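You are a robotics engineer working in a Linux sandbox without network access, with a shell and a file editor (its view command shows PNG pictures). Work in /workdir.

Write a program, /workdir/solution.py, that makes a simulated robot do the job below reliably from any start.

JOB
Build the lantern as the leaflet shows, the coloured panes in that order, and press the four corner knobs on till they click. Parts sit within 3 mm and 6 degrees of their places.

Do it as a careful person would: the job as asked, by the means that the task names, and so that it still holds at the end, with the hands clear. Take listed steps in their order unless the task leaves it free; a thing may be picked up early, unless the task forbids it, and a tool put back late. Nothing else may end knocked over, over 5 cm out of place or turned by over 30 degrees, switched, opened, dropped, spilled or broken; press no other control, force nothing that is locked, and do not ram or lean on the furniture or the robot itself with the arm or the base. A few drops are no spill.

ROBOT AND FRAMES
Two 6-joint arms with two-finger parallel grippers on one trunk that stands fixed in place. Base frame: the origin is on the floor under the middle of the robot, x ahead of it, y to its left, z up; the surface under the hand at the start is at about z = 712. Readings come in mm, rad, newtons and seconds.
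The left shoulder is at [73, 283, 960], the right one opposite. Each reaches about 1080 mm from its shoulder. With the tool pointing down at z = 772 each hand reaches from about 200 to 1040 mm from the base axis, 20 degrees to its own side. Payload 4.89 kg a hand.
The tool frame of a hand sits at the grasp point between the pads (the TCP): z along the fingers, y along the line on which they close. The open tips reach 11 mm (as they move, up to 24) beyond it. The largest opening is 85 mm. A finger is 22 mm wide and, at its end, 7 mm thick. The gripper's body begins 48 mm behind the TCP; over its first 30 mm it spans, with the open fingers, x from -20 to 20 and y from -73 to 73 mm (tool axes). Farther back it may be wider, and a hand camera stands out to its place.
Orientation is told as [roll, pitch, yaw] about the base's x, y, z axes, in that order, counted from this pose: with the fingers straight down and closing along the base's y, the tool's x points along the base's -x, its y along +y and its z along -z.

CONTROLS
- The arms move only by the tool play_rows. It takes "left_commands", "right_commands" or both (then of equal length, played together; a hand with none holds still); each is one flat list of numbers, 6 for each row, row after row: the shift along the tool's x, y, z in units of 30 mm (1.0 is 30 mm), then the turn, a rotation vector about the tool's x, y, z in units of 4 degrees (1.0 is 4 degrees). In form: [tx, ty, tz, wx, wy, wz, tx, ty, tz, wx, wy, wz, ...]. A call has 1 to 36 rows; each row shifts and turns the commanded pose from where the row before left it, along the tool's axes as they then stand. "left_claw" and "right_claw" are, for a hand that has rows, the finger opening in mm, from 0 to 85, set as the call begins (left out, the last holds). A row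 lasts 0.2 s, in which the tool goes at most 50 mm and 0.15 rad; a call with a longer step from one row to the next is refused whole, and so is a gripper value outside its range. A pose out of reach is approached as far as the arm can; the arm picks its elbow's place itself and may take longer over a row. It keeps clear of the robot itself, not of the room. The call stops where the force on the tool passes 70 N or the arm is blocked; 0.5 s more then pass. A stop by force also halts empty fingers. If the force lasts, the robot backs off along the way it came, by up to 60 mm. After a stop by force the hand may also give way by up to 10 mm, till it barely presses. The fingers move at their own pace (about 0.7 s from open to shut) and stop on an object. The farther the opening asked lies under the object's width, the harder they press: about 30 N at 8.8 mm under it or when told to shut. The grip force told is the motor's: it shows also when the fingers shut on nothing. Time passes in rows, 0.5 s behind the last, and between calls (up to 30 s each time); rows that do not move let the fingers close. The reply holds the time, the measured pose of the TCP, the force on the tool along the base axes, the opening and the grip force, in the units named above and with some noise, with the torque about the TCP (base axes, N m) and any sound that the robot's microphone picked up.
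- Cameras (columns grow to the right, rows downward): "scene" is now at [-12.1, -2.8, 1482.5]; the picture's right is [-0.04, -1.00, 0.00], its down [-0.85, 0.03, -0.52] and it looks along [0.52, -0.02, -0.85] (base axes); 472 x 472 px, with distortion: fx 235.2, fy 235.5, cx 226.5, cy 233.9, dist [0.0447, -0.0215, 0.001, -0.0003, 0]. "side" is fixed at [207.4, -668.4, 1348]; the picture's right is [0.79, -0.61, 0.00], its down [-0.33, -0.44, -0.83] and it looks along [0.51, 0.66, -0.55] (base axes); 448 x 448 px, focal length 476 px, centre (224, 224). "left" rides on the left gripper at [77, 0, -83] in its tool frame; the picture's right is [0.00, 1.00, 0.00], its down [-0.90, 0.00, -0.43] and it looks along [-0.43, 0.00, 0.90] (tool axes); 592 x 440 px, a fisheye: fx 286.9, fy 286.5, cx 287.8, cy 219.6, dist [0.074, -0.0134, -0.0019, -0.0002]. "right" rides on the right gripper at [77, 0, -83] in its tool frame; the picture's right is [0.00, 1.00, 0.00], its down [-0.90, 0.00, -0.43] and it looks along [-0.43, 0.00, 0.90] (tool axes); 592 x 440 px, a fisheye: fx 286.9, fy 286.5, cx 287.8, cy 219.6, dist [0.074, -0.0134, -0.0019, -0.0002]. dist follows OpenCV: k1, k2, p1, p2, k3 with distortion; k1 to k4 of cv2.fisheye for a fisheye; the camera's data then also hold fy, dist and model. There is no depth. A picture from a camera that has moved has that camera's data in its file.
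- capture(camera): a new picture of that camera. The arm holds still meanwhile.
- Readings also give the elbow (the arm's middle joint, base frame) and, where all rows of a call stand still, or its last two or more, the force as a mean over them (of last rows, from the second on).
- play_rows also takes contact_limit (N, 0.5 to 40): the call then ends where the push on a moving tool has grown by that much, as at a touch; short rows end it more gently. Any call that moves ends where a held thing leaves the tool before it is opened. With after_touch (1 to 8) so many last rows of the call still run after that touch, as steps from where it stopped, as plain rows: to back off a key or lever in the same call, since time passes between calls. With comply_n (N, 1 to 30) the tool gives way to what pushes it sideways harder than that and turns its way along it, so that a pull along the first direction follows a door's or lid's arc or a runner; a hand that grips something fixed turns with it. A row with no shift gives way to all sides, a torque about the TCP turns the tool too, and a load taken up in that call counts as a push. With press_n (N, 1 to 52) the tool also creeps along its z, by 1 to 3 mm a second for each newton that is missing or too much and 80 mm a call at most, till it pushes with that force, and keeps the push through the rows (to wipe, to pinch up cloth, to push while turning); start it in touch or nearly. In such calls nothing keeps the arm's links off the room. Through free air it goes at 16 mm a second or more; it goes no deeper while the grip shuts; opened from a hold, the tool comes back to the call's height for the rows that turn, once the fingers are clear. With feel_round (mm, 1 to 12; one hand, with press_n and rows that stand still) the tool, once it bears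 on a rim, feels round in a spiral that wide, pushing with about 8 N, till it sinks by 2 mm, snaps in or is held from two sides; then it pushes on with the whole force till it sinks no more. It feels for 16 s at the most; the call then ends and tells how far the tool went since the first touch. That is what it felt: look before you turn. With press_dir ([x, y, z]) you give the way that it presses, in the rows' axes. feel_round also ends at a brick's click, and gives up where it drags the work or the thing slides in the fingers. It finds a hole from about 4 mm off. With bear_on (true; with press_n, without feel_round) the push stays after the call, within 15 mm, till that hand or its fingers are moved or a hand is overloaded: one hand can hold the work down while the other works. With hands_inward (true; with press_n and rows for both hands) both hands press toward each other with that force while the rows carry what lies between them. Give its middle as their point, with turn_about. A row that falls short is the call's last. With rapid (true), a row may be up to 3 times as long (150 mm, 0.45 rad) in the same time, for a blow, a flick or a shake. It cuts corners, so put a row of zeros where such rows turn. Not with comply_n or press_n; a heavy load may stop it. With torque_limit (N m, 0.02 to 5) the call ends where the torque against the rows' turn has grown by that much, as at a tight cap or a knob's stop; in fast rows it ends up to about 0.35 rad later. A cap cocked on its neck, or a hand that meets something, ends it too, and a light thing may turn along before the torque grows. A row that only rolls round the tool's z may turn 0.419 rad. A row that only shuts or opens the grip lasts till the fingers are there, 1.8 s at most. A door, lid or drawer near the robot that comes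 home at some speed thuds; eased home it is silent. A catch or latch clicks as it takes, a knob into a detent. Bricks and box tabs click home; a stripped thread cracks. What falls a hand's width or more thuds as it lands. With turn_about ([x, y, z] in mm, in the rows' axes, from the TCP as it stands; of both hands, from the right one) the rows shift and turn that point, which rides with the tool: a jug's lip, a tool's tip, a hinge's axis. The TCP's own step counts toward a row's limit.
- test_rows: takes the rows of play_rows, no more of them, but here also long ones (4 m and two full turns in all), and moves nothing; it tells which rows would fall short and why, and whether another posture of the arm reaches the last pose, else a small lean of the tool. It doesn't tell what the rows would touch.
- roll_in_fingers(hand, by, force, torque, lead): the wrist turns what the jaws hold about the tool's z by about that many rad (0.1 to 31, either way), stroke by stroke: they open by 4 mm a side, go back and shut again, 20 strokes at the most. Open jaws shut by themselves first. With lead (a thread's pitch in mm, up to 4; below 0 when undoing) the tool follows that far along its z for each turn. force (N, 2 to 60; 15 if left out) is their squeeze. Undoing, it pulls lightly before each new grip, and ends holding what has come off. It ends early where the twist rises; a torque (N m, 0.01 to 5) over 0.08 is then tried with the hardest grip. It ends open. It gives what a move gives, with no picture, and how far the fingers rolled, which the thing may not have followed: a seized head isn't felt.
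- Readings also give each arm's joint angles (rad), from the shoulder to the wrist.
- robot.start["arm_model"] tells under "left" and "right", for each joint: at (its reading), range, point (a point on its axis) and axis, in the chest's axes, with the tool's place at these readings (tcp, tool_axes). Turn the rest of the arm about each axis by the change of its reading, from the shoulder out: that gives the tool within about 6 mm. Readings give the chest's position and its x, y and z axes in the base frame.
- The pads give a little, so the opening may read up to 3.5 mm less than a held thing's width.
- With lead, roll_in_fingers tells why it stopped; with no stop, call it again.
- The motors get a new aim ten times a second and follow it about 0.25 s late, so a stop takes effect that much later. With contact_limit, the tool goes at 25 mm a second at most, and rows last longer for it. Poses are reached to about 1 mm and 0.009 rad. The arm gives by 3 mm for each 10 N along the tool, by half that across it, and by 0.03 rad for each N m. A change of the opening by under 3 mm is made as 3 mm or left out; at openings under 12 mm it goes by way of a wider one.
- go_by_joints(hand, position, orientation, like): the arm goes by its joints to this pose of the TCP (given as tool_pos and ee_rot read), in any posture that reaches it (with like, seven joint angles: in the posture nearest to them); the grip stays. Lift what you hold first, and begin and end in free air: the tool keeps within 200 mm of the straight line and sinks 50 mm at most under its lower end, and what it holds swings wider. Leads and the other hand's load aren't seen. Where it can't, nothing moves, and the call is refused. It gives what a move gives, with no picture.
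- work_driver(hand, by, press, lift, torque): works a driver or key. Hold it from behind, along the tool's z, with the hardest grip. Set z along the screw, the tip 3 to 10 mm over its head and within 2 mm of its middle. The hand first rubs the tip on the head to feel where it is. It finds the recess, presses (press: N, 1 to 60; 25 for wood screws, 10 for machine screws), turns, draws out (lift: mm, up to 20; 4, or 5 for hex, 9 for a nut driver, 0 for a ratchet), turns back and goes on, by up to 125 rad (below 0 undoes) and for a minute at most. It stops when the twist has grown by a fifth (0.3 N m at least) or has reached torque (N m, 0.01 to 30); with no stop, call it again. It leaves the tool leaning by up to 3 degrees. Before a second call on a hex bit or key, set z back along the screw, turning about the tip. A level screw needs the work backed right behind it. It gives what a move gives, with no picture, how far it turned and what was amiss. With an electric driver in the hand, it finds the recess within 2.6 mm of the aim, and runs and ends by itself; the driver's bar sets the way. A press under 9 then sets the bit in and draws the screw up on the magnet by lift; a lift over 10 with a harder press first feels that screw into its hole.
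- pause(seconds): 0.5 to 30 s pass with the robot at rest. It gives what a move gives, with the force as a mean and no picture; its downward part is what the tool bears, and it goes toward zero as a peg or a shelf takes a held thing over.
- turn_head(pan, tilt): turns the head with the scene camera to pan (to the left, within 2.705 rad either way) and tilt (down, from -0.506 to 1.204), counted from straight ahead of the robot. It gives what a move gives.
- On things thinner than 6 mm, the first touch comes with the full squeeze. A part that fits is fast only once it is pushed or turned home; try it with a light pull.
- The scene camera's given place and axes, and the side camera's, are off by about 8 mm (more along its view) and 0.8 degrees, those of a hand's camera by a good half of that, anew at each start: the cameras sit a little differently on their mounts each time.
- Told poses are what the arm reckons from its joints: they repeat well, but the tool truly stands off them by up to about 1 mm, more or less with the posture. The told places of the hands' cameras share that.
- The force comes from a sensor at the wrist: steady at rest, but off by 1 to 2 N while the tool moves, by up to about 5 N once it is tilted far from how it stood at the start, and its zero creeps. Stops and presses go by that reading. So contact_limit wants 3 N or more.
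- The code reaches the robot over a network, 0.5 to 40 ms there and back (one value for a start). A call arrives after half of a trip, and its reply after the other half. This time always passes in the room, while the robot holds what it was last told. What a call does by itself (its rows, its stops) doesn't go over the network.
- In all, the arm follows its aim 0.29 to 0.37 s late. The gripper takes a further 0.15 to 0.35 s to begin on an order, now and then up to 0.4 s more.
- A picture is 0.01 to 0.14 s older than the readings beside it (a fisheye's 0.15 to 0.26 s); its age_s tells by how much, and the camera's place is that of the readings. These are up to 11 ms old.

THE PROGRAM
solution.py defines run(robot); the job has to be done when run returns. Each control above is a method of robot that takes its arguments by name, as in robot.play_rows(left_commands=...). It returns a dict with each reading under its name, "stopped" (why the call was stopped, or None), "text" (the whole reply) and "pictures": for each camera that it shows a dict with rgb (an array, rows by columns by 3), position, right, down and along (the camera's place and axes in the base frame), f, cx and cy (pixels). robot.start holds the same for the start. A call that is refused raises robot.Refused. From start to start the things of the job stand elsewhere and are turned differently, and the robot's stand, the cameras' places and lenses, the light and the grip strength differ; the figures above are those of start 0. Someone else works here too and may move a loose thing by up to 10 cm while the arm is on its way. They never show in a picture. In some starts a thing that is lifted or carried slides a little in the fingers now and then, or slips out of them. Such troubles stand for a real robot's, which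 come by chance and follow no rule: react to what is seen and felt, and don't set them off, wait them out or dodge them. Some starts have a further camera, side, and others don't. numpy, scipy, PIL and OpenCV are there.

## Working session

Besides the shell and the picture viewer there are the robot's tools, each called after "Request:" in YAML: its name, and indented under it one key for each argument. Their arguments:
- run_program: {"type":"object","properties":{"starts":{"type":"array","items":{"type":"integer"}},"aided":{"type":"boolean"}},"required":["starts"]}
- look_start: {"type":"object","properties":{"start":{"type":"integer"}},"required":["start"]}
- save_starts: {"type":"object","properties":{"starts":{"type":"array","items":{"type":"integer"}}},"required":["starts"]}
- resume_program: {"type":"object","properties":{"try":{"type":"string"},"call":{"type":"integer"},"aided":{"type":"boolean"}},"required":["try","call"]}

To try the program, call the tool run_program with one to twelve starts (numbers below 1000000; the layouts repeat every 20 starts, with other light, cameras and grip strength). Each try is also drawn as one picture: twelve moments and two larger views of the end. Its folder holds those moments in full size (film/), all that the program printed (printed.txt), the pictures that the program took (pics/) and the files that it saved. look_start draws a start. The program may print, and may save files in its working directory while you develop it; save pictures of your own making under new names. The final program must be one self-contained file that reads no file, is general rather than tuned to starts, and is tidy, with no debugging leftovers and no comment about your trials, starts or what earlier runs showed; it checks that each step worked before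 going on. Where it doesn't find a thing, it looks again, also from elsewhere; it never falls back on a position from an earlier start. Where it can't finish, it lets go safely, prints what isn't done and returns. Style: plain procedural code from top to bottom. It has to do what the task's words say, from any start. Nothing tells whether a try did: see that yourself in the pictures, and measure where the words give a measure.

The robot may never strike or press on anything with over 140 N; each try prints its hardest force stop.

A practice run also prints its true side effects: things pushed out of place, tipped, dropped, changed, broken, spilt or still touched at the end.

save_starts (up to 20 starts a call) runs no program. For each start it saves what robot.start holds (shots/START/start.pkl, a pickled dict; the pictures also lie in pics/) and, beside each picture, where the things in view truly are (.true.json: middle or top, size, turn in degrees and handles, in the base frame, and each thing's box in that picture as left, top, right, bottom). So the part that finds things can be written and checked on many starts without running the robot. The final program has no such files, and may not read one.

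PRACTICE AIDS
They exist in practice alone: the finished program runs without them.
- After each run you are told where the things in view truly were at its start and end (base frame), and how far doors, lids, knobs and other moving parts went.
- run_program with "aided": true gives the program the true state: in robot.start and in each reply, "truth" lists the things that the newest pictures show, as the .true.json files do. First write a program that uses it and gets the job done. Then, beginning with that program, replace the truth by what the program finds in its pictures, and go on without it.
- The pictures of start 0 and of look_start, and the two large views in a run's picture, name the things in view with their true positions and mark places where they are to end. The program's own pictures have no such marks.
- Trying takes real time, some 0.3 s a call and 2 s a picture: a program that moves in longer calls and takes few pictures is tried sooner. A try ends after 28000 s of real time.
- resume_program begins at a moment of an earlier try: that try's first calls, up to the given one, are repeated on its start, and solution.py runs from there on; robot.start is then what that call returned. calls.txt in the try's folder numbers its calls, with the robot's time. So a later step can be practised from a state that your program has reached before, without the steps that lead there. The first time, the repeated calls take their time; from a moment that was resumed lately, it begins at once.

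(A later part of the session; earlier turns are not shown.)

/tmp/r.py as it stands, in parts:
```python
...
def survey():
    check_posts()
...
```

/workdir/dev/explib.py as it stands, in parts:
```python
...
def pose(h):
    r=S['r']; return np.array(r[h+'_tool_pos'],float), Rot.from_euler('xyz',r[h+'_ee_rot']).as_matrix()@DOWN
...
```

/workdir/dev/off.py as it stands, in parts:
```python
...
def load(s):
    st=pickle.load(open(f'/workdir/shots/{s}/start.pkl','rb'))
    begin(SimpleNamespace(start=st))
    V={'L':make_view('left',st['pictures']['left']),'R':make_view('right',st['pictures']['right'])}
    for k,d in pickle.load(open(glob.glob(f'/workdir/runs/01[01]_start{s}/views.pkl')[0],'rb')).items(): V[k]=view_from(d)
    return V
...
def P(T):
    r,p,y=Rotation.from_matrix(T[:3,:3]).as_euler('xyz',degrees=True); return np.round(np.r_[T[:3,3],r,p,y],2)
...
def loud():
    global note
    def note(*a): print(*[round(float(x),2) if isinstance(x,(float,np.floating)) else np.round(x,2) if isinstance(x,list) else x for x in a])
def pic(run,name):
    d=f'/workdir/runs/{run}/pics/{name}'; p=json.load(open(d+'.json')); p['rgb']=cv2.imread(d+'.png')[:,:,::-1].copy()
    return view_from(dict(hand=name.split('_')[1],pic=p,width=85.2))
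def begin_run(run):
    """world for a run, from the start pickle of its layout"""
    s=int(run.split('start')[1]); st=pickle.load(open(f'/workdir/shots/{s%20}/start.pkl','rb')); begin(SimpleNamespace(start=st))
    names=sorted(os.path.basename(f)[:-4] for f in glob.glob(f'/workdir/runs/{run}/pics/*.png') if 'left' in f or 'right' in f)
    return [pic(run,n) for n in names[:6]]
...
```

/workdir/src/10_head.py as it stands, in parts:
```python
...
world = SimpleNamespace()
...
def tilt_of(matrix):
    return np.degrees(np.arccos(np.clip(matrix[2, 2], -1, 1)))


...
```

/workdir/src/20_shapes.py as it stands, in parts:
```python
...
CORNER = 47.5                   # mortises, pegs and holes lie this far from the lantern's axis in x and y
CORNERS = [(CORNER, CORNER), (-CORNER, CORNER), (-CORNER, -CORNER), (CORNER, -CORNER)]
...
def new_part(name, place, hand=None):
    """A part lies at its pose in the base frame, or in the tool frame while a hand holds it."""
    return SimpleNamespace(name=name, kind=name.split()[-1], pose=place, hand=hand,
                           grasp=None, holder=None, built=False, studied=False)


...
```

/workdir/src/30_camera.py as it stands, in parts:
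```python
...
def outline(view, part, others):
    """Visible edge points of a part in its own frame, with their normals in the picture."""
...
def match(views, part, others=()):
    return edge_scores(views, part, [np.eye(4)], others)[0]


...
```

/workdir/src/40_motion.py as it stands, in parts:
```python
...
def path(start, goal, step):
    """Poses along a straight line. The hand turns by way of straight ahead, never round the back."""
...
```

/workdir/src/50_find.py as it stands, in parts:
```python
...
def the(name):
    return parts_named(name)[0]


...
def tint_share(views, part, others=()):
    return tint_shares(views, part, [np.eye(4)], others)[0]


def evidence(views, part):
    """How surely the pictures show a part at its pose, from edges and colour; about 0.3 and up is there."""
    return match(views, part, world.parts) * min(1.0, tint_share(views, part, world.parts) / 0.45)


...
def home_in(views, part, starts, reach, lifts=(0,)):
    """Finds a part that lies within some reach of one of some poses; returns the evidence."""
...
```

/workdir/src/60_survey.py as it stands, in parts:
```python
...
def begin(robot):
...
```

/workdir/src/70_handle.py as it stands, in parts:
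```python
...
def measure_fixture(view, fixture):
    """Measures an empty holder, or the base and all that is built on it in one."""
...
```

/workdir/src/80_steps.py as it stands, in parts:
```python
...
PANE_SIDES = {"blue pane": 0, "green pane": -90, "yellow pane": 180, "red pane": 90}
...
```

Request:
run_program:
  starts: [110,111,112,113,114,115,116,117,118,119]

```text
start 110: the program ran to its end; ended at 1824 s after 916 calls; force stops 0; side effects: none; picture: runs/046_start110/film.png
truly, at the start (base frame, mm): grooved lantern post middle [725.0, 230.0, 778.0], turned -90.0 degrees; grooved lantern post middle [725.0, 160.0, 778.0], turned -90.0 degrees; grooved lantern post middle [650.0, 230.0, 778.0], turned 0.0 degrees; grooved lantern post middle [650.0, 160.0, 778.0], turned 0.0 degrees; red resin pane middle [729.0, -405.0, 763.0], turned -90.0 degrees; yellow resin pane middle [659.0, -270.0, 763.0], turned -90.0 degrees; green resin pane middle [729.0, -270.0, 763.0], turned -90.0 degrees; blue resin pane middle [659.0, -405.0, 763.0], turned -90.0 degrees; battery tea light middle [594.0, 197.0, 736.0], turned -60.0 degrees; lantern top frame middle [540.0, -270.0, 730.0], turned -90.0 degrees; copper lantern roof middle [466.0, -445.0, 743.0], turned 46.0 degrees; corner knob middle [461.0, 100.0, 722.0], turned 133.0 degrees; corner knob middle [513.0, -39.0, 728.0], turned 179.0 degrees; corner knob middle [620.0, 67.0, 728.0], turned 45.0 degrees; corner knob middle [483.0, 37.0, 728.0], turned 45.0 degrees; felt pen middle [963.0, 186.0, 1010.0], turned -100.0 degrees
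truly, at the end (base frame, mm): grooved lantern post middle [608.0, -53.0, 782.0], turned 91.0 degrees; grooved lantern post middle [702.0, -147.0, 782.0], turned -90.0 degrees; grooved lantern post middle [702.0, -53.0, 782.0], turned 0.0 degrees; grooved lantern post middle [608.0, -148.0, 782.0], turned 179.0 degrees; red resin pane middle [609.0, -100.0, 779.0], turned -90.0 degrees; yellow resin pane middle [655.0, -147.0, 779.0], turned -180.0 degrees; green resin pane middle [703.0, -99.0, 779.0], turned -90.0 degrees; blue resin pane middle [655.0, -53.0, 779.0], turned -180.0 degrees; battery tea light middle [655.0, -101.0, 747.0], turned -103.0 degrees; lantern top frame middle [655.0, -100.0, 830.0], turned -180.0 degrees; copper lantern roof middle [656.0, -99.0, 854.0], turned 90.0 degrees; corner knob middle [702.0, -147.0, 845.0], turned 106.0 degrees; corner knob middle [608.0, -53.0, 845.0], turned -178.0 degrees; corner knob middle [608.0, -148.0, 845.0], turned 33.0 degrees; corner knob middle [702.0, -53.0, 845.0], turned 31.0 degrees
truly, parts that move: middle desk unit top drawer slides from 0 (shut) to 313 (open) mm: 0 at the start, 0 to 0 on the way, 0 at the end
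The lantern is built.

start 111: the program ran to its end; ended at 753 s after 463 calls; force stops 0; side effects: none; picture: runs/046_start111/film.png
truly, at the start (base frame, mm): grooved lantern post middle [675.0, 280.0, 778.0], turned -90.0 degrees; grooved lantern post middle [675.0, 210.0, 778.0], turned -90.0 degrees; grooved lantern post middle [600.0, 280.0, 778.0], turned 0.0 degrees; grooved lantern post middle [600.0, 210.0, 778.0], turned 0.0 degrees; red resin pane middle [679.0, -355.0, 763.0], turned -90.0 degrees; yellow resin pane middle [609.0, -220.0, 763.0], turned -90.0 degrees; green resin pane middle [679.0, -220.0, 763.0], turned -90.0 degrees; blue resin pane middle [609.0, -355.0, 763.0], turned -90.0 degrees; battery tea light middle [476.0, 88.0, 736.0], turned 157.0 degrees; lantern top frame middle [490.0, -220.0, 730.0], turned -90.0 degrees; copper lantern roof middle [540.0, -393.0, 744.0], turned 95.0 degrees; corner knob middle [577.0, 327.0, 728.0], turned 78.0 degrees; corner knob middle [556.0, 231.0, 728.0], turned -125.0 degrees; corner knob middle [492.0, -35.0, 728.0], turned 59.0 degrees; corner knob middle [412.0, -28.0, 722.0], turned 46.0 degrees; felt pen middle [913.0, 236.0, 1010.0], turned -100.0 degrees
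truly, at the end (base frame, mm): grooved lantern post middle [558.0, -97.0, 782.0], turned -178.0 degrees; grooved lantern post middle [652.0, -97.0, 782.0], turned -90.0 degrees; grooved lantern post middle [651.0, -2.0, 782.0], turned 1.0 degrees; grooved lantern post middle [557.0, -3.0, 782.0], turned 90.0 degrees; red resin pane middle [557.0, -50.0, 779.0], turned -90.0 degrees; yellow resin pane middle [605.0, -97.0, 779.0], turned 0.0 degrees; green resin pane middle [652.0, -50.0, 779.0], turned -89.0 degrees; blue resin pane middle [604.0, -3.0, 779.0], turned -180.0 degrees; battery tea light middle [604.0, -50.0, 747.0], turned 103.0 degrees; lantern top frame middle [604.0, -50.0, 830.0], turned 0.0 degrees; copper lantern roof middle [604.0, -50.0, 854.0], turned 90.0 degrees; corner knob middle [558.0, -97.0, 845.0], turned 60.0 degrees; corner knob middle [652.0, -97.0, 845.0], turned -152.0 degrees; corner knob middle [651.0, -2.0, 845.0], turned 87.0 degrees; corner knob middle [557.0, -3.0, 845.0], turned 76.0 degrees
The lantern is built.

start 112: the program ran to its end; ended at 728 s after 464 calls; force stops 0; side effects: none; picture: runs/046_start112/film.png
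truly, at the start (base frame, mm): grooved lantern post middle [725.0, 230.0, 778.0], turned -90.0 degrees; grooved lantern post middle [725.0, 160.0, 778.0], turned -90.0 degrees; grooved lantern post middle [650.0, 230.0, 778.0], turned 0.0 degrees; grooved lantern post middle [650.0, 160.0, 778.0], turned 0.0 degrees; red resin pane middle [729.0, -405.0, 763.0], turned -90.0 degrees; yellow resin pane middle [659.0, -270.0, 763.0], turned -90.0 degrees; green resin pane middle [729.0, -270.0, 763.0], turned -90.0 degrees; blue resin pane middle [659.0, -405.0, 763.0], turned -90.0 degrees; battery tea light middle [633.0, 26.0, 736.0], turned 76.0 degrees; lantern top frame middle [540.0, -270.0, 730.0], turned -90.0 degrees; copper lantern roof middle [519.0, -118.0, 744.0], turned -142.0 degrees; corner knob middle [521.0, 71.0, 728.0], turned -62.0 degrees; corner knob middle [463.0, -45.0, 722.0], turned 98.0 degrees; corner knob middle [598.0, 182.0, 728.0], turned -105.0 degrees; corner knob middle [504.0, 32.0, 728.0], turned 69.0 degrees; felt pen middle [963.0, 186.0, 1010.0], turned -100.0 degrees
truly, at the end (base frame, mm): grooved lantern post middle [609.0, -147.0, 782.0], turned 180.0 degrees; grooved lantern post middle [703.0, -147.0, 782.0], turned -90.0 degrees; grooved lantern post middle [702.0, -53.0, 782.0], turned 0.0 degrees; grooved lantern post middle [608.0, -53.0, 782.0], turned 90.0 degrees; red resin pane middle [609.0, -101.0, 779.0], turned -90.0 degrees; yellow resin pane middle [656.0, -147.0, 779.0], turned -180.0 degrees; green resin pane middle [703.0, -100.0, 779.0], turned -90.0 degrees; blue resin pane middle [656.0, -53.0, 779.0], turned -180.0 degrees; battery tea light middle [656.0, -100.0, 747.0], turned 48.0 degrees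; lantern top frame middle [656.0, -100.0, 831.0], turned 180.0 degrees; copper lantern roof middle [656.0, -100.0, 854.0], turned -179.0 degrees; corner knob middle [608.0, -53.0, 845.0], turned -78.0 degrees; corner knob middle [703.0, -147.0, 845.0], turned 128.0 degrees; corner knob middle [702.0, -53.0, 845.0], turned -118.0 degrees; corner knob middle [609.0, -147.0, 845.0], turned 55.0 degrees
truly, parts that move: left desk unit top drawer slides from 0 (shut) to 313 (open) mm: 0 at the start, 0 to 0 on the way, 0 at the end; middle desk unit top drawer slides from 0 (shut) to 313 (open) mm: 0 at the start, 0 to 0 on the way, 0 at the end
The lantern is built.

start 113: the program ran to its end; ended at 788 s after 463 calls; force stops 0; side effects: none; picture: runs/046_start113/film.png
truly, at the start (base frame, mm): grooved lantern post middle [825.0, 180.0, 778.0], turned -90.0 degrees; grooved lantern post middle [825.0, 110.0, 778.0], turned -90.0 degrees; grooved lantern post middle [750.0, 180.0, 778.0], turned 0.0 degrees; grooved lantern post middle [750.0, 110.0, 778.0], turned 0.0 degrees; red resin pane middle [829.0, -455.0, 763.0], turned -90.0 degrees; yellow resin pane middle [759.0, -320.0, 763.0], turned -90.0 degrees; green resin pane middle [829.0, -320.0, 763.0], turned -90.0 degrees; blue resin pane middle [759.0, -455.0, 763.0], turned -90.0 degrees; battery tea light middle [747.0, 228.0, 736.0], turned -144.0 degrees; lantern top frame middle [640.0, -320.0, 730.0], turned -90.0 degrees; copper lantern roof middle [561.0, -509.0, 742.0], turned -106.0 degrees; corner knob middle [677.0, 243.0, 722.0], turned 106.0 degrees; corner knob middle [843.0, 239.0, 722.0], turned 23.0 degrees; corner knob middle [657.0, -179.0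, 728.0], turned 103.0 degrees; corner knob middle [829.0, -38.0, 728.0], turned 66.0 degrees; lantern project board middle [715.0, -150.0, 724.0], turned -90.0 degrees
truly, at the end (base frame, mm): grooved lantern post middle [709.0, -198.0, 782.0], turned -180.0 degrees; grooved lantern post middle [709.0, -104.0, 782.0], turned 89.0 degrees; grooved lantern post middle [803.0, -103.0, 782.0], turned 0.0 degrees; grooved lantern post middle [803.0, -198.0, 782.0], turned -91.0 degrees; red resin pane middle [708.0, -152.0, 779.0], turned 90.0 degrees; yellow resin pane middle [755.0, -198.0, 779.0], turned -180.0 degrees; green resin pane middle [803.0, -150.0, 779.0], turned -90.0 degrees; blue resin pane middle [755.0, -104.0, 779.0], turned 1.0 degrees; battery tea light middle [755.0, -150.0, 747.0], turned 179.0 degrees; lantern top frame middle [756.0, -151.0, 830.0], turned -180.0 degrees; copper lantern roof middle [756.0, -151.0, 854.0], turned -89.0 degrees; corner knob middle [709.0, -104.0, 845.0], turned 134.0 degrees; corner knob middle [709.0, -198.0, 845.0], turned 67.0 degrees; corner knob middle [803.0, -103.0, 845.0], turned 103.0 degrees; corner knob middle [803.0, -198.0, 845.0], turned 67.0 degrees; left desk unit top drawer middle [534.0, 433.0, 603.0], slid to 0.0 (shut 0.0, open 313.0)
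truly, parts that move: left desk unit top drawer slides from 0 (shut) to 313 (open) mm: 0 at the start, 0 to 0 on the way, 0 at the end; middle desk unit top drawer slides from 0 (shut) to 313 (open) mm: 0 at the start, 0 to 0 on the way, 0 at the end
The lantern is built.

start 114: the program ran to its end; ended at 793 s after 482 calls; force stops 0; side effects: none; picture: runs/046_start114/film.png
truly, at the start (base frame, mm): grooved lantern post middle [675.0, 280.0, 778.0], turned -90.0 degrees; grooved lantern post middle [675.0, 210.0, 778.0], turned -90.0 degrees; grooved lantern post middle [600.0, 280.0, 778.0], turned 0.0 degrees; grooved lantern post middle [600.0, 210.0, 778.0], turned 0.0 degrees; red resin pane middle [679.0, -355.0, 763.0], turned -90.0 degrees; yellow resin pane middle [609.0, -220.0, 763.0], turned -90.0 degrees; green resin pane middle [679.0, -220.0, 763.0], turned -90.0 degrees; blue resin pane middle [609.0, -355.0, 763.0], turned -90.0 degrees; battery tea light middle [532.0, 141.0, 736.0], turned 18.0 degrees; lantern top frame middle [490.0, -220.0, 730.0], turned -90.0 degrees; copper lantern roof middle [428.0, -353.0, 744.0], turned 179.0 degrees; corner knob middle [572.0, 326.0, 728.0], turned 62.0 degrees; corner knob middle [622.0, 326.0, 728.0], turned 104.0 degrees; corner knob middle [599.0, 59.0, 728.0], turned -132.0 degrees; corner knob middle [441.0, 297.0, 728.0], turned 65.0 degrees; felt pen middle [913.0, 236.0, 1010.0], turned -100.0 degrees
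truly, at the end (base frame, mm): grooved lantern post middle [558.0, -97.0, 782.0], turned 180.0 degrees; grooved lantern post middle [652.0, -97.0, 782.0], turned -89.0 degrees; grooved lantern post middle [652.0, -3.0, 782.0], turned 0.0 degrees; grooved lantern post middle [558.0, -3.0, 782.0], turned 89.0 degrees; red resin pane middle [558.0, -50.0, 779.0], turned -90.0 degrees; yellow resin pane middle [604.0, -98.0, 779.0], turned 0.0 degrees; green resin pane middle [652.0, -50.0, 779.0], turned -90.0 degrees; blue resin pane middle [605.0, -3.0, 779.0], turned 180.0 degrees; battery tea light middle [605.0, -50.0, 747.0], turned -24.0 degrees; lantern top frame middle [605.0, -50.0, 830.0], turned 0.0 degrees; copper lantern roof middle [605.0, -50.0, 854.0], turned 180.0 degrees; corner knob middle [652.0, -3.0, 845.0], turned 49.0 degrees; corner knob middle [558.0, -97.0, 845.0], turned 28.0 degrees; corner knob middle [652.0, -97.0, 845.0], turned -103.0 degrees; corner knob middle [558.0, -3.0, 845.0], turned 50.0 degrees
truly, parts that move: middle desk unit top drawer slides from 0 (shut) to 313 (open) mm: 0 at the start, 0 to 0 on the way, 0 at the end
The lantern is built.

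start 115: the program ran to its end; ended at 837 s after 504 calls; force stops 0; side effects: none; picture: runs/046_start115/film.png
truly, at the start (base frame, mm): grooved lantern post middle [775.0, 280.0, 778.0], turned -90.0 degrees; grooved lantern post middle [775.0, 210.0, 778.0], turned -90.0 degrees; grooved lantern post middle [700.0, 280.0, 778.0], turned 0.0 degrees; grooved lantern post middle [700.0, 210.0, 778.0], turned 0.0 degrees; red resin pane middle [779.0, -355.0, 763.0], turned -90.0 degrees; yellow resin pane middle [709.0, -220.0, 763.0], turned -90.0 degrees; green resin pane middle [779.0, -220.0, 763.0], turned -90.0 degrees; blue resin pane middle [709.0, -355.0, 763.0], turned -90.0 degrees; battery tea light middle [604.0, 212.0, 736.0], turned 115.0 degrees; lantern top frame middle [590.0, -220.0, 730.0], turned -90.0 degrees; copper lantern roof middle [514.0, -406.0, 742.0], turned 179.0 degrees; corner knob middle [740.0, 344.0, 722.0], turned 6.0 degrees; corner knob middle [546.0, -3.0, 728.0], turned 17.0 degrees; corner knob middle [631.0, 305.0, 728.0], turned -121.0 degrees; corner knob middle [597.0, 5.0, 728.0], turned 4.0 degrees; felt pen middle [1013.0, 236.0, 1010.0], turned -100.0 degrees
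truly, at the end (base frame, mm): grooved lantern post middle [658.0, -98.0, 782.0], turned 180.0 degrees; grooved lantern post middle [753.0, -97.0, 782.0], turned -90.0 degrees; grooved lantern post middle [752.0, -3.0, 782.0], turned 2.0 degrees; grooved lantern post middle [658.0, -3.0, 782.0], turned 93.0 degrees; red resin pane middle [658.0, -51.0, 779.0], turned -90.0 degrees; yellow resin pane middle [705.0, -98.0, 779.0], turned -180.0 degrees; green resin pane middle [753.0, -51.0, 779.0], turned -90.0 degrees; blue resin pane middle [705.0, -3.0, 779.0], turned -180.0 degrees; battery tea light middle [704.0, -50.0, 747.0], turned 67.0 degrees; lantern top frame middle [705.0, -50.0, 830.0], turned 0.0 degrees; copper lantern roof middle [704.0, -51.0, 854.0], turned -180.0 degrees; corner knob middle [658.0, -3.0, 845.0], turned 81.0 degrees; corner knob middle [753.0, -97.0, 845.0], turned 0.0 degrees; corner knob middle [752.0, -3.0, 845.0], turned -133.0 degrees; corner knob middle [658.0, -98.0, 845.0], turned 5.0 degrees
truly, parts that move: left desk unit second drawer slides from 0 (shut) to 313 (open) mm: 0 at the start, 0 to 0 on the way, 0 at the end; middle desk unit top drawer slides from 0 (shut) to 313 (open) mm: 0 at the start, 0 to 0 on the way, 0 at the end
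The lantern is built.

start 116: the program ran to its end; ended at 784 s after 483 calls; force stops 0; side effects: none; picture: runs/046_start116/film.png
truly, at the start (base frame, mm): grooved lantern post middle [725.0, 180.0, 778.0], turned -90.0 degrees; grooved lantern post middle [725.0, 110.0, 778.0], turned -90.0 degrees; grooved lantern post middle [650.0, 180.0, 778.0], turned 0.0 degrees; grooved lantern post middle [650.0, 110.0, 778.0], turned 0.0 degrees; red resin pane middle [729.0, -455.0, 763.0], turned -90.0 degrees; yellow resin pane middle [659.0, -320.0, 763.0], turned -90.0 degrees; green resin pane middle [729.0, -320.0, 763.0], turned -90.0 degrees; blue resin pane middle [659.0, -455.0, 763.0], turned -90.0 degrees; battery tea light middle [541.0, 246.0, 733.0], turned -178.0 degrees; lantern top frame middle [540.0, -320.0, 730.0], turned -90.0 degrees; copper lantern roof middle [493.0, -186.0, 744.0], turned -91.0 degrees; corner knob middle [665.0, 72.0, 728.0], turned -77.0 degrees; corner knob middle [561.0, -141.0, 728.0], turned 155.0 degrees; corner knob middle [615.0, 203.0, 728.0], turned -162.0 degrees; corner knob middle [648.0, 32.0, 728.0], turned -71.0 degrees; lantern base middle [655.0, -150.0, 726.0], turned -90.0 degrees
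truly, at the end (base frame, mm): grooved lantern post middle [608.0, -198.0, 782.0], turned -180.0 degrees; grooved lantern post middle [702.0, -198.0, 782.0], turned -89.0 degrees; grooved lantern post middle [701.0, -103.0, 782.0], turned -1.0 degrees; grooved lantern post middle [607.0, -104.0, 782.0], turned 89.0 degrees; red resin pane middle [607.0, -152.0, 779.0], turned 90.0 degrees; yellow resin pane middle [655.0, -198.0, 779.0], turned -180.0 degrees; green resin pane middle [701.0, -150.0, 779.0], turned -90.0 degrees; blue resin pane middle [654.0, -103.0, 779.0], turned 0.0 degrees; battery tea light middle [655.0, -151.0, 747.0], turned -87.0 degrees; lantern top frame middle [654.0, -150.0, 831.0], turned -180.0 degrees; copper lantern roof middle [654.0, -151.0, 854.0], turned -90.0 degrees; corner knob middle [607.0, -104.0, 845.0], turned -47.0 degrees; corner knob middle [702.0, -198.0, 845.0], turned 154.0 degrees; corner knob middle [701.0, -103.0, 845.0], turned 170.0 degrees; corner knob middle [608.0, -198.0, 845.0], turned -85.0 degrees
truly, parts that move: left desk unit top drawer slides from 0 (shut) to 313 (open) mm: 0 at the start, 0 to 0 on the way, 0 at the end; middle desk unit top drawer slides from 0 (shut) to 313 (open) mm: 0 at the start, 0 to 0 on the way, 0 at the end
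The lantern is built.

start 117: the program ran to its end; ended at 725 s after 450 calls; force stops 0; side effects: none; picture: runs/046_start117/film.png
truly, at the start (base frame, mm): grooved lantern post middle [725.0, 280.0, 778.0], turned -90.0 degrees; grooved lantern post middle [725.0, 210.0, 778.0], turned -90.0 degrees; grooved lantern post middle [650.0, 280.0, 778.0], turned 0.0 degrees; grooved lantern post middle [650.0, 210.0, 778.0], turned 0.0 degrees; red resin pane middle [729.0, -355.0, 763.0], turned -90.0 degrees; yellow resin pane middle [659.0, -220.0, 763.0], turned -90.0 degrees; green resin pane middle [729.0, -220.0, 763.0], turned -90.0 degrees; blue resin pane middle [659.0, -355.0, 763.0], turned -90.0 degrees; battery tea light middle [587.0, 93.0, 736.0], turned 81.0 degrees; lantern top frame middle [540.0, -220.0, 730.0], turned -90.0 degrees; copper lantern roof middle [498.0, -409.0, 744.0], turned 155.0 degrees; corner knob middle [666.0, 319.0, 728.0], turned -108.0 degrees; corner knob middle [604.0, 212.0, 728.0], turned 160.0 degrees; corner knob middle [461.0, 249.0, 722.0], turned 166.0 degrees; corner knob middle [643.0, 103.0, 728.0], turned -168.0 degrees; lantern base middle [655.0, -50.0, 726.0], turned -90.0 degrees
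truly, at the end (base frame, mm): grooved lantern post middle [701.0, -97.0, 782.0], turned -91.0 degrees; grooved lantern post middle [607.0, -97.0, 782.0], turned -179.0 degrees; grooved lantern post middle [702.0, -3.0, 782.0], turned 0.0 degrees; grooved lantern post middle [608.0, -2.0, 782.0], turned 90.0 degrees; red resin pane middle [607.0, -49.0, 779.0], turned -90.0 degrees; yellow resin pane middle [654.0, -97.0, 779.0], turned 180.0 degrees; green resin pane middle [702.0, -51.0, 779.0], turned -91.0 degrees; blue resin pane middle [654.0, -2.0, 779.0], turned 180.0 degrees; battery tea light middle [654.0, -49.0, 747.0], turned 38.0 degrees; lantern top frame middle [654.0, -49.0, 830.0], turned 0.0 degrees; copper lantern roof middle [655.0, -50.0, 854.0], turned 179.0 degrees; corner knob middle [607.0, -97.0, 845.0], turned 147.0 degrees; corner knob middle [701.0, -97.0, 845.0], turned 128.0 degrees; corner knob middle [608.0, -2.0, 845.0], turned 133.0 degrees; corner knob middle [702.0, -3.0, 845.0], turned -169.0 degrees
truly, parts that move: middle desk unit top drawer slides from 0 (shut) to 313 (open) mm: 0 at the start, 0 to 0 on the way, 0 at the end
The lantern is built.

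start 118: the program ran to its end; ended at 744 s after 451 calls; force stops 0; side effects: none; picture: runs/046_start118/film.png
truly, at the start (base frame, mm): grooved lantern post middle [725.0, 230.0, 778.0], turned -90.0 degrees; grooved lantern post middle [725.0, 160.0, 778.0], turned -90.0 degrees; grooved lantern post middle [650.0, 230.0, 778.0], turned 0.0 degrees; grooved lantern post middle [650.0, 160.0, 778.0], turned 0.0 degrees; red resin pane middle [729.0, -405.0, 763.0], turned -90.0 degrees; yellow resin pane middle [659.0, -270.0, 763.0], turned -90.0 degrees; green resin pane middle [729.0, -270.0, 763.0], turned -90.0 degrees; blue resin pane middle [659.0, -405.0, 763.0], turned -90.0 degrees; battery tea light middle [478.0, 38.0, 736.0], turned 151.0 degrees; lantern top frame middle [540.0, -270.0, 730.0], turned -90.0 degrees; copper lantern roof middle [593.0, -485.0, 744.0], turned -152.0 degrees; corner knob middle [605.0, 166.0, 728.0], turned 102.0 degrees; corner knob middle [545.0, 171.0, 728.0], turned -66.0 degrees; corner knob middle [574.0, 71.0, 728.0], turned -151.0 degrees; corner knob middle [732.0, -190.0, 728.0], turned -158.0 degrees; lantern project board middle [615.0, -100.0, 724.0], turned -90.0 degrees
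truly, at the end (base frame, mm): grooved lantern post middle [703.0, -147.0, 782.0], turned -88.0 degrees; grooved lantern post middle [608.0, -148.0, 782.0], turned -180.0 degrees; grooved lantern post middle [702.0, -53.0, 782.0], turned -2.0 degrees; grooved lantern post middle [608.0, -54.0, 782.0], turned 88.0 degrees; red resin pane middle [608.0, -101.0, 779.0], turned -90.0 degrees; yellow resin pane middle [655.0, -147.0, 779.0], turned -179.0 degrees; green resin pane middle [702.0, -100.0, 779.0], turned -90.0 degrees; blue resin pane middle [655.0, -53.0, 779.0], turned -180.0 degrees; battery tea light middle [655.0, -101.0, 747.0], turned 107.0 degrees; lantern top frame middle [655.0, -100.0, 830.0], turned -180.0 degrees; copper lantern roof middle [655.0, -100.0, 854.0], turned -89.0 degrees; corner knob middle [608.0, -148.0, 845.0], turned 87.0 degrees; corner knob middle [703.0, -147.0, 845.0], turned -73.0 degrees; corner knob middle [608.0, -54.0, 845.0], turned -164.0 degrees; corner knob middle [702.0, -53.0, 845.0], turned 157.0 degrees
truly, parts that move: left desk unit top drawer slides from 0 (shut) to 313 (open) mm: 0 at the start, 0 to 0 on the way, 0 at the end; middle desk unit top drawer slides from 0 (shut) to 313 (open) mm: 0 at the start, 0 to 0 on the way, 0 at the end
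The lantern is built.

start 119: the program ran to its end; ended at 938 s after 543 calls; force stops 0; side effects: none; picture: runs/046_start119/film.png
truly, at the start (base frame, mm): grooved lantern post middle [725.0, 330.0, 778.0], turned -90.0 degrees; grooved lantern post middle [725.0, 260.0, 778.0], turned -90.0 degrees; grooved lantern post middle [650.0, 330.0, 778.0], turned 0.0 degrees; grooved lantern post middle [650.0, 260.0, 778.0], turned 0.0 degrees; red resin pane middle [729.0, -305.0, 763.0], turned -90.0 degrees; yellow resin pane middle [659.0, -170.0, 763.0], turned -90.0 degrees; green resin pane middle [729.0, -170.0, 763.0], turned -90.0 degrees; blue resin pane middle [659.0, -305.0, 763.0], turned -90.0 degrees; battery tea light middle [616.0, 122.0, 736.0], turned -55.0 degrees; lantern top frame middle [540.0, -170.0, 730.0], turned -90.0 degrees; copper lantern roof middle [497.0, -363.0, 744.0], turned 136.0 degrees; corner knob middle [685.0, 152.0, 728.0], turned -106.0 degrees; corner knob middle [423.0, -44.0, 722.0], turned 29.0 degrees; corner knob middle [746.0, 418.0, 722.0], turned 13.0 degrees; corner knob middle [462.0, 96.0, 722.0], turned 126.0 degrees; jute pouch middle [985.0, -342.0, 1022.0], turned -90.0 degrees
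truly, at the end (base frame, mm): grooved lantern post middle [702.0, -47.0, 782.0], turned -90.0 degrees; grooved lantern post middle [608.0, -47.0, 782.0], turned 180.0 degrees; grooved lantern post middle [703.0, 47.0, 782.0], turned 0.0 degrees; grooved lantern post middle [608.0, 47.0, 782.0], turned 92.0 degrees; red resin pane middle [609.0, 0.0, 779.0], turned -90.0 degrees; yellow resin pane middle [655.0, -47.0, 779.0], turned 0.0 degrees; green resin pane middle [703.0, 0.0, 779.0], turned -90.0 degrees; blue resin pane middle [655.0, 47.0, 779.0], turned 180.0 degrees; battery tea light middle [655.0, 1.0, 747.0], turned -100.0 degrees; lantern top frame middle [655.0, 0.0, 830.0], turned 0.0 degrees; copper lantern roof middle [656.0, 0.0, 854.0], turned 180.0 degrees; corner knob middle [702.0, -47.0, 845.0], turned -121.0 degrees; corner knob middle [608.0, -47.0, 845.0], turned -2.0 degrees; corner knob middle [703.0, 47.0, 845.0], turned 86.0 degrees; corner knob middle [608.0, 47.0, 845.0], turned 111.0 degrees
truly, parts that move: middle desk unit top drawer slides from 0 (shut) to 313 (open) mm: 0 at the start, 0 to 0 on the way, 0 at the end
The lantern is built.
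```

```bash
cd /workdir; for s in 110 111 112 113 114 115 116 117 118 119; do python3 - $s <<'P'
import sys,re
s=sys.argv[1]; out='';n=0
for l in open(f'runs/046_start{s}/calls.txt'):
    p=l.split()
    if len(p)<4 or not p[0].isdigit(): continue
    if p[3]=='capture': out+=f'{n} ' if n<9 else f'{n}@{p[0]} '; n=0
    else: n+=1
print(s,':',out,n)
P
done; ls runs/046_start110/pics/*.png | wc -l
```

```text
110 : 1 1 1 1 2 1 1 1 1 2 1 1 1 1 1 1 1 1 2 8 1 7 2 2 7 1 7 3 2 7 1 11@113 2 2 7 1 7 2 3 2 7 1 7 2 2 2 6 1 7 1 1 2 6 1 8 1 2 2 6 1 8 1 1 1 1 2 7 1 21@285 1 9@297 1 1 3 2 8 1 9@329 1 1 1 2 8 1 9@359 1 1 2 2 1 1 2 1 1 1 2 1 1 1 1 1 9@405 1 1 2 2 7 10@434 1 1 1 1 1 1 2 7 1 7 2 1 1 1 1 1 3 1 1 1 2 1 1 1 1 1 1 1 1 1 1 1 3 1 1 2 1 1 1 2 1 1 1 1 1 1 1 1 2 1 1 2 2 8 10@584 1 1 1 1 1 3 2 8 1 7 1 3 2 6 1 8 1 1 2 6 1 7 2 2 2 7 1 7 1 2 2 6 1 8 2 2 2 6 1 8 4 2 7 1 7 11@789 2 7 1 6 12@822 2 7 1 6 10@853 2 8 1 6 10@885 2 7 1 7 4 3  1
111 : 1 1 1 1 2 1 1 1 1 2 1 1 1 1 1 1 1 1 2 7 1 7 3 2 7 1 7 3 2 7 1 14@116 2 2 7 1 7 2 2 2 8 1 7 2 2 2 7 1 8 2 1 2 7 1 8 1 1 3 2 7 1 7 1 1 2 2 6 1 8 1 1 4 2 7 1 7 2 2 7 1 7 9@344 2 6 1 7 10@375 2 7 1 7 9@406 2 7 1 6 8 2 6 1 6 3 3  1
112 : 1 1 1 1 2 1 1 1 1 2 1 1 1 1 1 1 1 1 2 7 1 8 3 2 8 1 7 3 2 8 1 8 2 2 7 1 7 2 4 2 8 1 7 2 2 2 6 1 8 1 1 2 7 1 10@222 1 2 2 7 1 8 1 2 2 7 1 8 1 2 2 7 1 8 2 2 6 1 7 11@338 2 7 1 7 9@369 2 7 1 7 12@403 2 7 1 7 10@435 2 7 1 6 3 3  1
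113 : 1 1 1 1 2 1 1 1 1 2 1 1 1 1 1 1 1 2 2 8 1 12@66 3 2 7 1 8 3 2 8 1 11@122 2 2 8 1 8 2 2 2 8 1 7 2 2 2 7 1 7 1 1 2 6 1 8 2 2 2 7 1 8 1 1 2 2 6 1 7 1 1 2 2 6 1 7 3 2 6 1 6 9@343 2 7 1 7 9@374 2 6 1 7 11@406 2 6 1 7 10@437 2 6 1 6 2 2  1
114 : 1 1 1 1 2 1 1 1 1 2 1 1 1 1 1 1 1 1 2 8 1 9@62 2 2 8 1 6 3 2 8 1 20@125 1 7 2 2 8 1 7 2 3 2 7 1 7 2 2 2 7 1 7 1 1 2 6 1 8 1 3 2 7 1 8 2 2 2 7 1 8 1 1 3 2 7 1 8 2 2 7 1 6 10@360 2 7 1 7 10@392 2 7 1 7 11@425 2 7 1 6 9@455 2 6 1 7 2 2  1
115 : 1 1 1 1 2 1 1 1 1 2 1 1 1 1 1 1 1 1 2 8 1 9@62 3 2 7 1 7 3 2 8 1 6 3 2 8 1 9@140 2 2 2 8 1 7 2 2 2 6 1 7 1 1 2 7 1 8 1 2 2 7 1 12@251 1 2 2 6 1 7 1 3 2 7 1 7 2 2 7 3 1 1 2 2 7 6 1 1 2 2 7 1 7 8 2 7 1 6 8 2 7 1 10@436 10@447 2 7 1 7 8 2 6 1 7 2 2  1
116 : 1 1 1 1 2 1 1 1 1 2 1 1 1 1 1 1 1 1 2 8 1 9@62 3 2 7 1 7 2 2 7 1 14@118 2 2 8 1 11@147 2 2 2 8 1 6 2 2 2 6 1 7 1 1 2 7 1 19@237 1 7 1 2 2 6 1 7 1 1 2 7 1 8 1 1 1 2 2 7 1 8 3 2 7 1 7 9@364 2 6 1 7 9@394 2 6 1 6 9@423 2 7 1 7 9@454 2 6 1 7 3 3  1
117 : 1 1 1 1 2 1 1 1 1 2 1 1 1 1 1 1 1 1 2 7 1 7 2 2 7 1 8 3 2 7 1 9@111 3 2 8 1 8 2 3 2 8 1 6 2 2 2 6 1 8 2 1 2 7 1 7 1 2 2 6 1 7 1 1 2 6 1 8 1 1 3 2 6 1 8 2 2 7 1 6 8 2 6 1 7 11@362 2 7 1 6 8 2 7 1 7 9@422 2 7 1 7 2 2  1
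118 : 1 1 1 1 2 1 1 1 1 2 1 1 1 1 1 1 1 1 2 8 1 8 2 2 8 1 7 3 2 8 1 7 2 2 7 1 8 2 2 2 8 1 6 2 2 2 6 1 7 1 1 2 6 1 8 2 2 2 7 1 7 1 2 2 7 1 8 1 2 2 7 1 7 2 2 7 1 7 11@331 2 7 1 7 9@362 2 7 1 7 9@393 2 6 1 6 10@423 2 7 1 7 2 2  1
119 : 1 1 1 1 2 1 1 1 1 2 1 1 1 1 1 1 1 1 2 8 1 8 3 2 7 1 8 3 2 8 1 8 3 2 8 1 8 2 3 2 8 1 6 2 2 2 6 1 7 2 1 2 7 1 7 1 1 3 2 6 1 8 2 1 2 2 7 1 8 1 1 1 3 2 7 1 8 2 2 1 1 2 2 8 6 1 1 2 2 8 6 1 1 3 2 7 1 6 10@409 2 7 1 7 8 2 6 1 6 10@469 2 2 1 1 4 2 6 1 7 10@515 2 7 1 7 2 2  1
234
```

View /workdir/runs/046_start110/film.png

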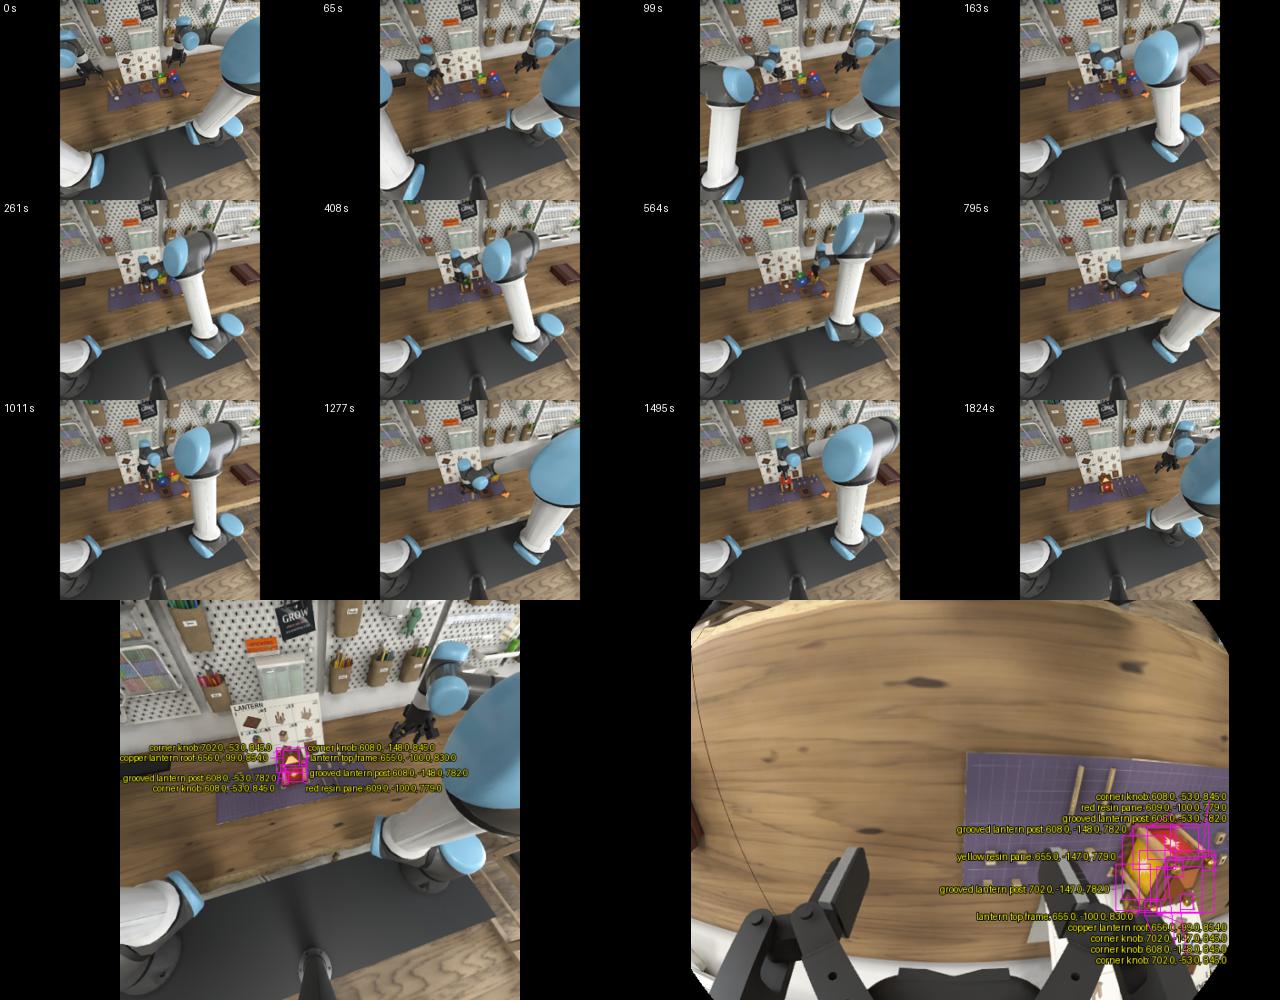

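```bash
cd /workdir; cat > dev/mc.py <<'P'
"""montage by call number: mc.py RUN a b out cols [stride]"""
import sys,glob,os,cv2,numpy as np
run,a,b,out,cols=sys.argv[1],int(sys.argv[2]),int(sys.argv[3]),sys.argv[4],int(sys.argv[5]); stride=int(sys.argv[6]) if len(sys.argv)>6 else 1
fs=sorted(glob.glob(f'runs/{run}/pics/*.png'),key=lambda f:int(os.path.basename(f).split('_')[0]))
calls=[int(l.split()[0]) for l in open(f'runs/{run}/calls.txt') if l.split() and l.split()[-1]=='capture']
fs=fs[len(fs)-len(calls):] if len(fs)>=len(calls) else fs; calls=calls[len(calls)-len(fs):]
sel=[(c,f) for c,f in zip(calls,fs) if a<=c<=b][::stride]
W=1600//cols; H=int(W*440/592); ims=[]
for c,f in sel:
    im=cv2.resize(cv2.imread(f),(W,H),interpolation=cv2.INTER_AREA)
    cv2.putText(im,f'{c} '+os.path.basename(f)[:-4],(4,16),0,0.5,(0,255,255),2); ims.append(im)
while len(ims)%cols: ims.append(np.zeros_like(ims[0]))
cv2.imwrite(out,np.vstack([np.hstack(ims[i:i+cols]) for i in range(0,len(ims),cols)])); print(len(sel),len(fs),len(calls))
P
python3 dev/mc.py 046_start110 236 305 view/m110.png 4
```

```text
14 230 230
```

View /workdir/view/m110.png

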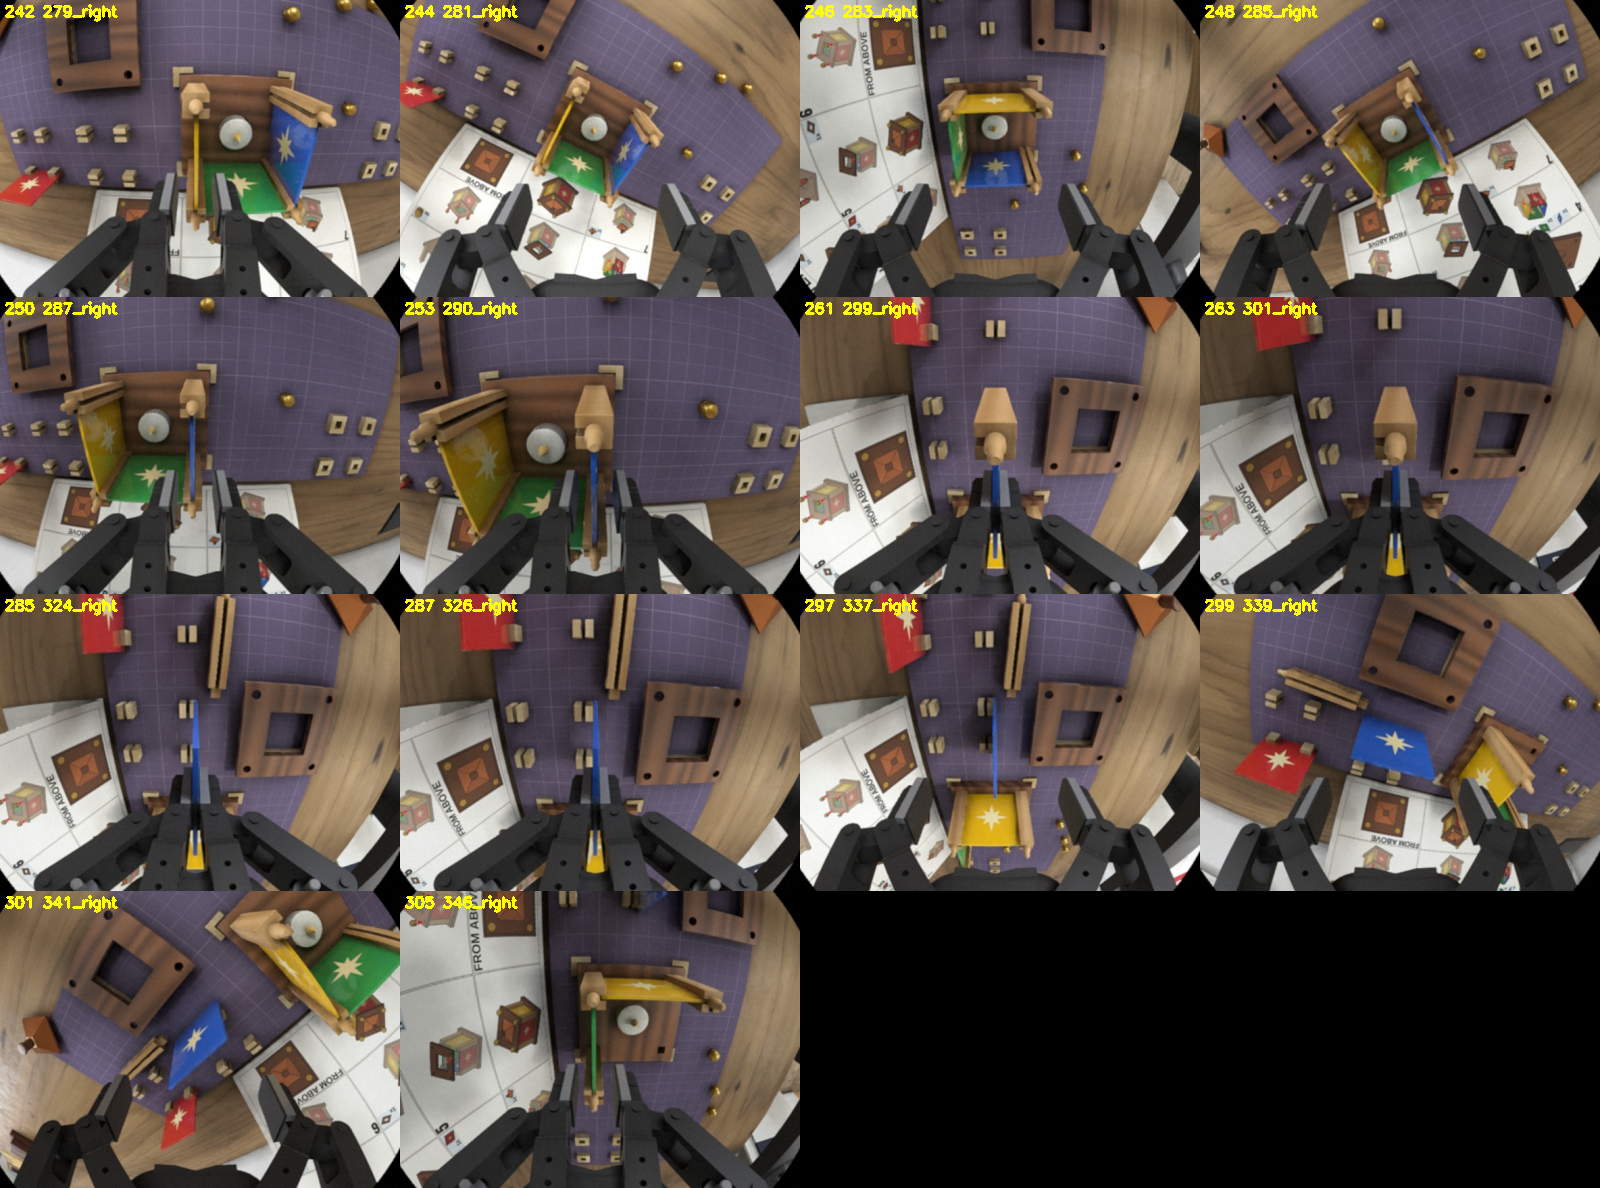

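Request:
save_starts:
  starts: [110,115,119]

```text
shots/110: start.pkl, pics/000_scene.true.json, pics/000_right.true.json, pics/000_left.true.json, pics/000_side.true.json
shots/115: start.pkl, pics/000_scene.true.json, pics/000_right.true.json, pics/000_left.true.json, pics/000_side.true.json
shots/119: start.pkl, pics/000_scene.true.json, pics/000_right.true.json, pics/000_left.true.json, pics/000_side.true.json
```

```bash
cd /workdir; cat > dev/replay.py <<'P'
"""re-runs the survey's perception on a run's recorded pictures"""
exec(open('/workdir/dev/off.py').read())
def recorded(run):
    fs=sorted(glob.glob(f'/workdir/runs/{run}/pics/*.png'),key=lambda f:int(os.path.basename(f).split('_')[0]))
    calls=[int(l.split()[0]) for l in open(f'/workdir/runs/{run}/calls.txt') if l.split() and l.split()[-1]=='capture']
    return {c:os.path.basename(f)[:-4] for c,f in zip(calls,fs[len(fs)-len(calls):])}
def resurvey(run):
    global look,go,move,travel,call_up,search
    s=int(run.split('start')[1]); begin(SimpleNamespace(start=pickle.load(open(f'/workdir/shots/{s}/start.pkl','rb'))))
    R=recorded(run); it=iter(R.values())
    look=lambda hand: pic(run,next(it))
    go=move=travel=lambda *a,**k: True
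    call_up=search=lambda *a: None
    survey()
    return R
P
cat > dev/o23.py <<'P'
exec(open('/workdir/dev/replay.py').read())
run='046_start110'; R=resurvey(run); base=the('base'); loud()
world.parts=[p for p in world.parts if p.kind not in('post','pane','light')]
def add(n,seat):
    p=new_part(n,base.pose@seat); p.built=True; world.parts.append(p); return p
posts=[add('post',pose((x,y,0),90*q)) for q,(x,y) in enumerate(CORNERS)]
def check(calls):
    views=[pic(run,R[c]) for c in calls]
    for v in views:
        measure_fixture(v,base)
        print('   ',[(round(match([v],p,world.parts),2),round(tint_share([v],p,world.parts),2),len(outline(v,p,world.parts)[0])) for p in posts])
    for p in posts:
        seat=p.pose; st=evidence(views,p)
        starts=[seat]+[seat@pose((0,0,l/2),h,l)@pose(yaw=-h) for l in (5,10,15,20) for h in range(0,360,20)]
        sc=home_in(views,p,starts,3); print('post',P(seat)[:2],'stayed',round(st,2),'best',round(sc,2),P(p.pose),round(tilt_of(p.pose),1)); p.pose=seat
print([c for c in R if 130<c<250])
add('light',pose((0,0,-4)))
for n,side in list(PANE_SIDES.items())[:3]: add(n,pose(yaw=side)@pose((0,CORNER,0)))
check([244,246,248])
P
python3 dev/o23.py 2>&1 | cut -c1-200
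```

```text
[137, 140, 144, 147, 155, 157, 165, 168, 171, 174, 181, 183, 191, 193, 195, 198, 205, 207, 216, 218, 221, 224, 231, 233, 242, 244, 246, 248]
 lantern [ 0.8   0.52 -0.9  -0.17  0.03  0.04] [655.58 -99.83 732.33  -0.16   0.04   0.07] [0.71 0.57 0.66 0.34 0.67 0.57 0.73 0.68 0.94]
    [(np.float64(0.57), np.float64(0.8), 325), (np.float64(0.66), np.float64(1.0), 401), (np.float64(0.34), np.float64(0.75), 262), (np.float64(0.67), np.float64(0.9), 340)]
 lantern [-0.65  0.64  0.02 -0.    0.05  0.02] [654.93 -99.19 732.35  -0.16   0.09   0.09] [0.62 0.57 0.68 0.41 0.62 0.61 0.61 0.67 0.77]
    [(np.float64(0.57), np.float64(0.33), 332), (np.float64(0.68), np.float64(0.81), 413), (np.float64(0.41), np.float64(0.35), 330), (np.float64(0.62), np.float64(0.82), 328)]
 lantern [-0.41 -0.12  0.38 -0.03  0.05 -0.14] [654.53 -99.31 732.73  -0.19   0.14  -0.05] [0.54 0.18 0.07 0.22 0.19 0.29 0.68 0.6  0.55]
    [(np.float64(0.18), np.float64(0.4), 320), (np.float64(0.07), np.float64(0.8), 263), (np.float64(0.22), np.float64(0.94), 401), (np.float64(0.19), np.float64(0.66), 326)]
post [702.07 -51.86] stayed 0.43 best 0.57 [701.66 -53.06 734.87   0.17  -0.17   0.77] 0.2
post [607.07 -51.77] stayed 0.49 best 0.64 [607.55 -53.45 734.8    0.16  -0.06  92.82] 0.2
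post [ 606.98 -146.77] stayed 0.32 best 0.57 [ 608.57 -146.77  735.72   -0.1     3.62 -178.38] 3.6
post [ 701.98 -146.86] stayed 0.48 best 0.54 [ 702.2  -146.78  734.39    0.3     0.04  -88.98] 0.3
```

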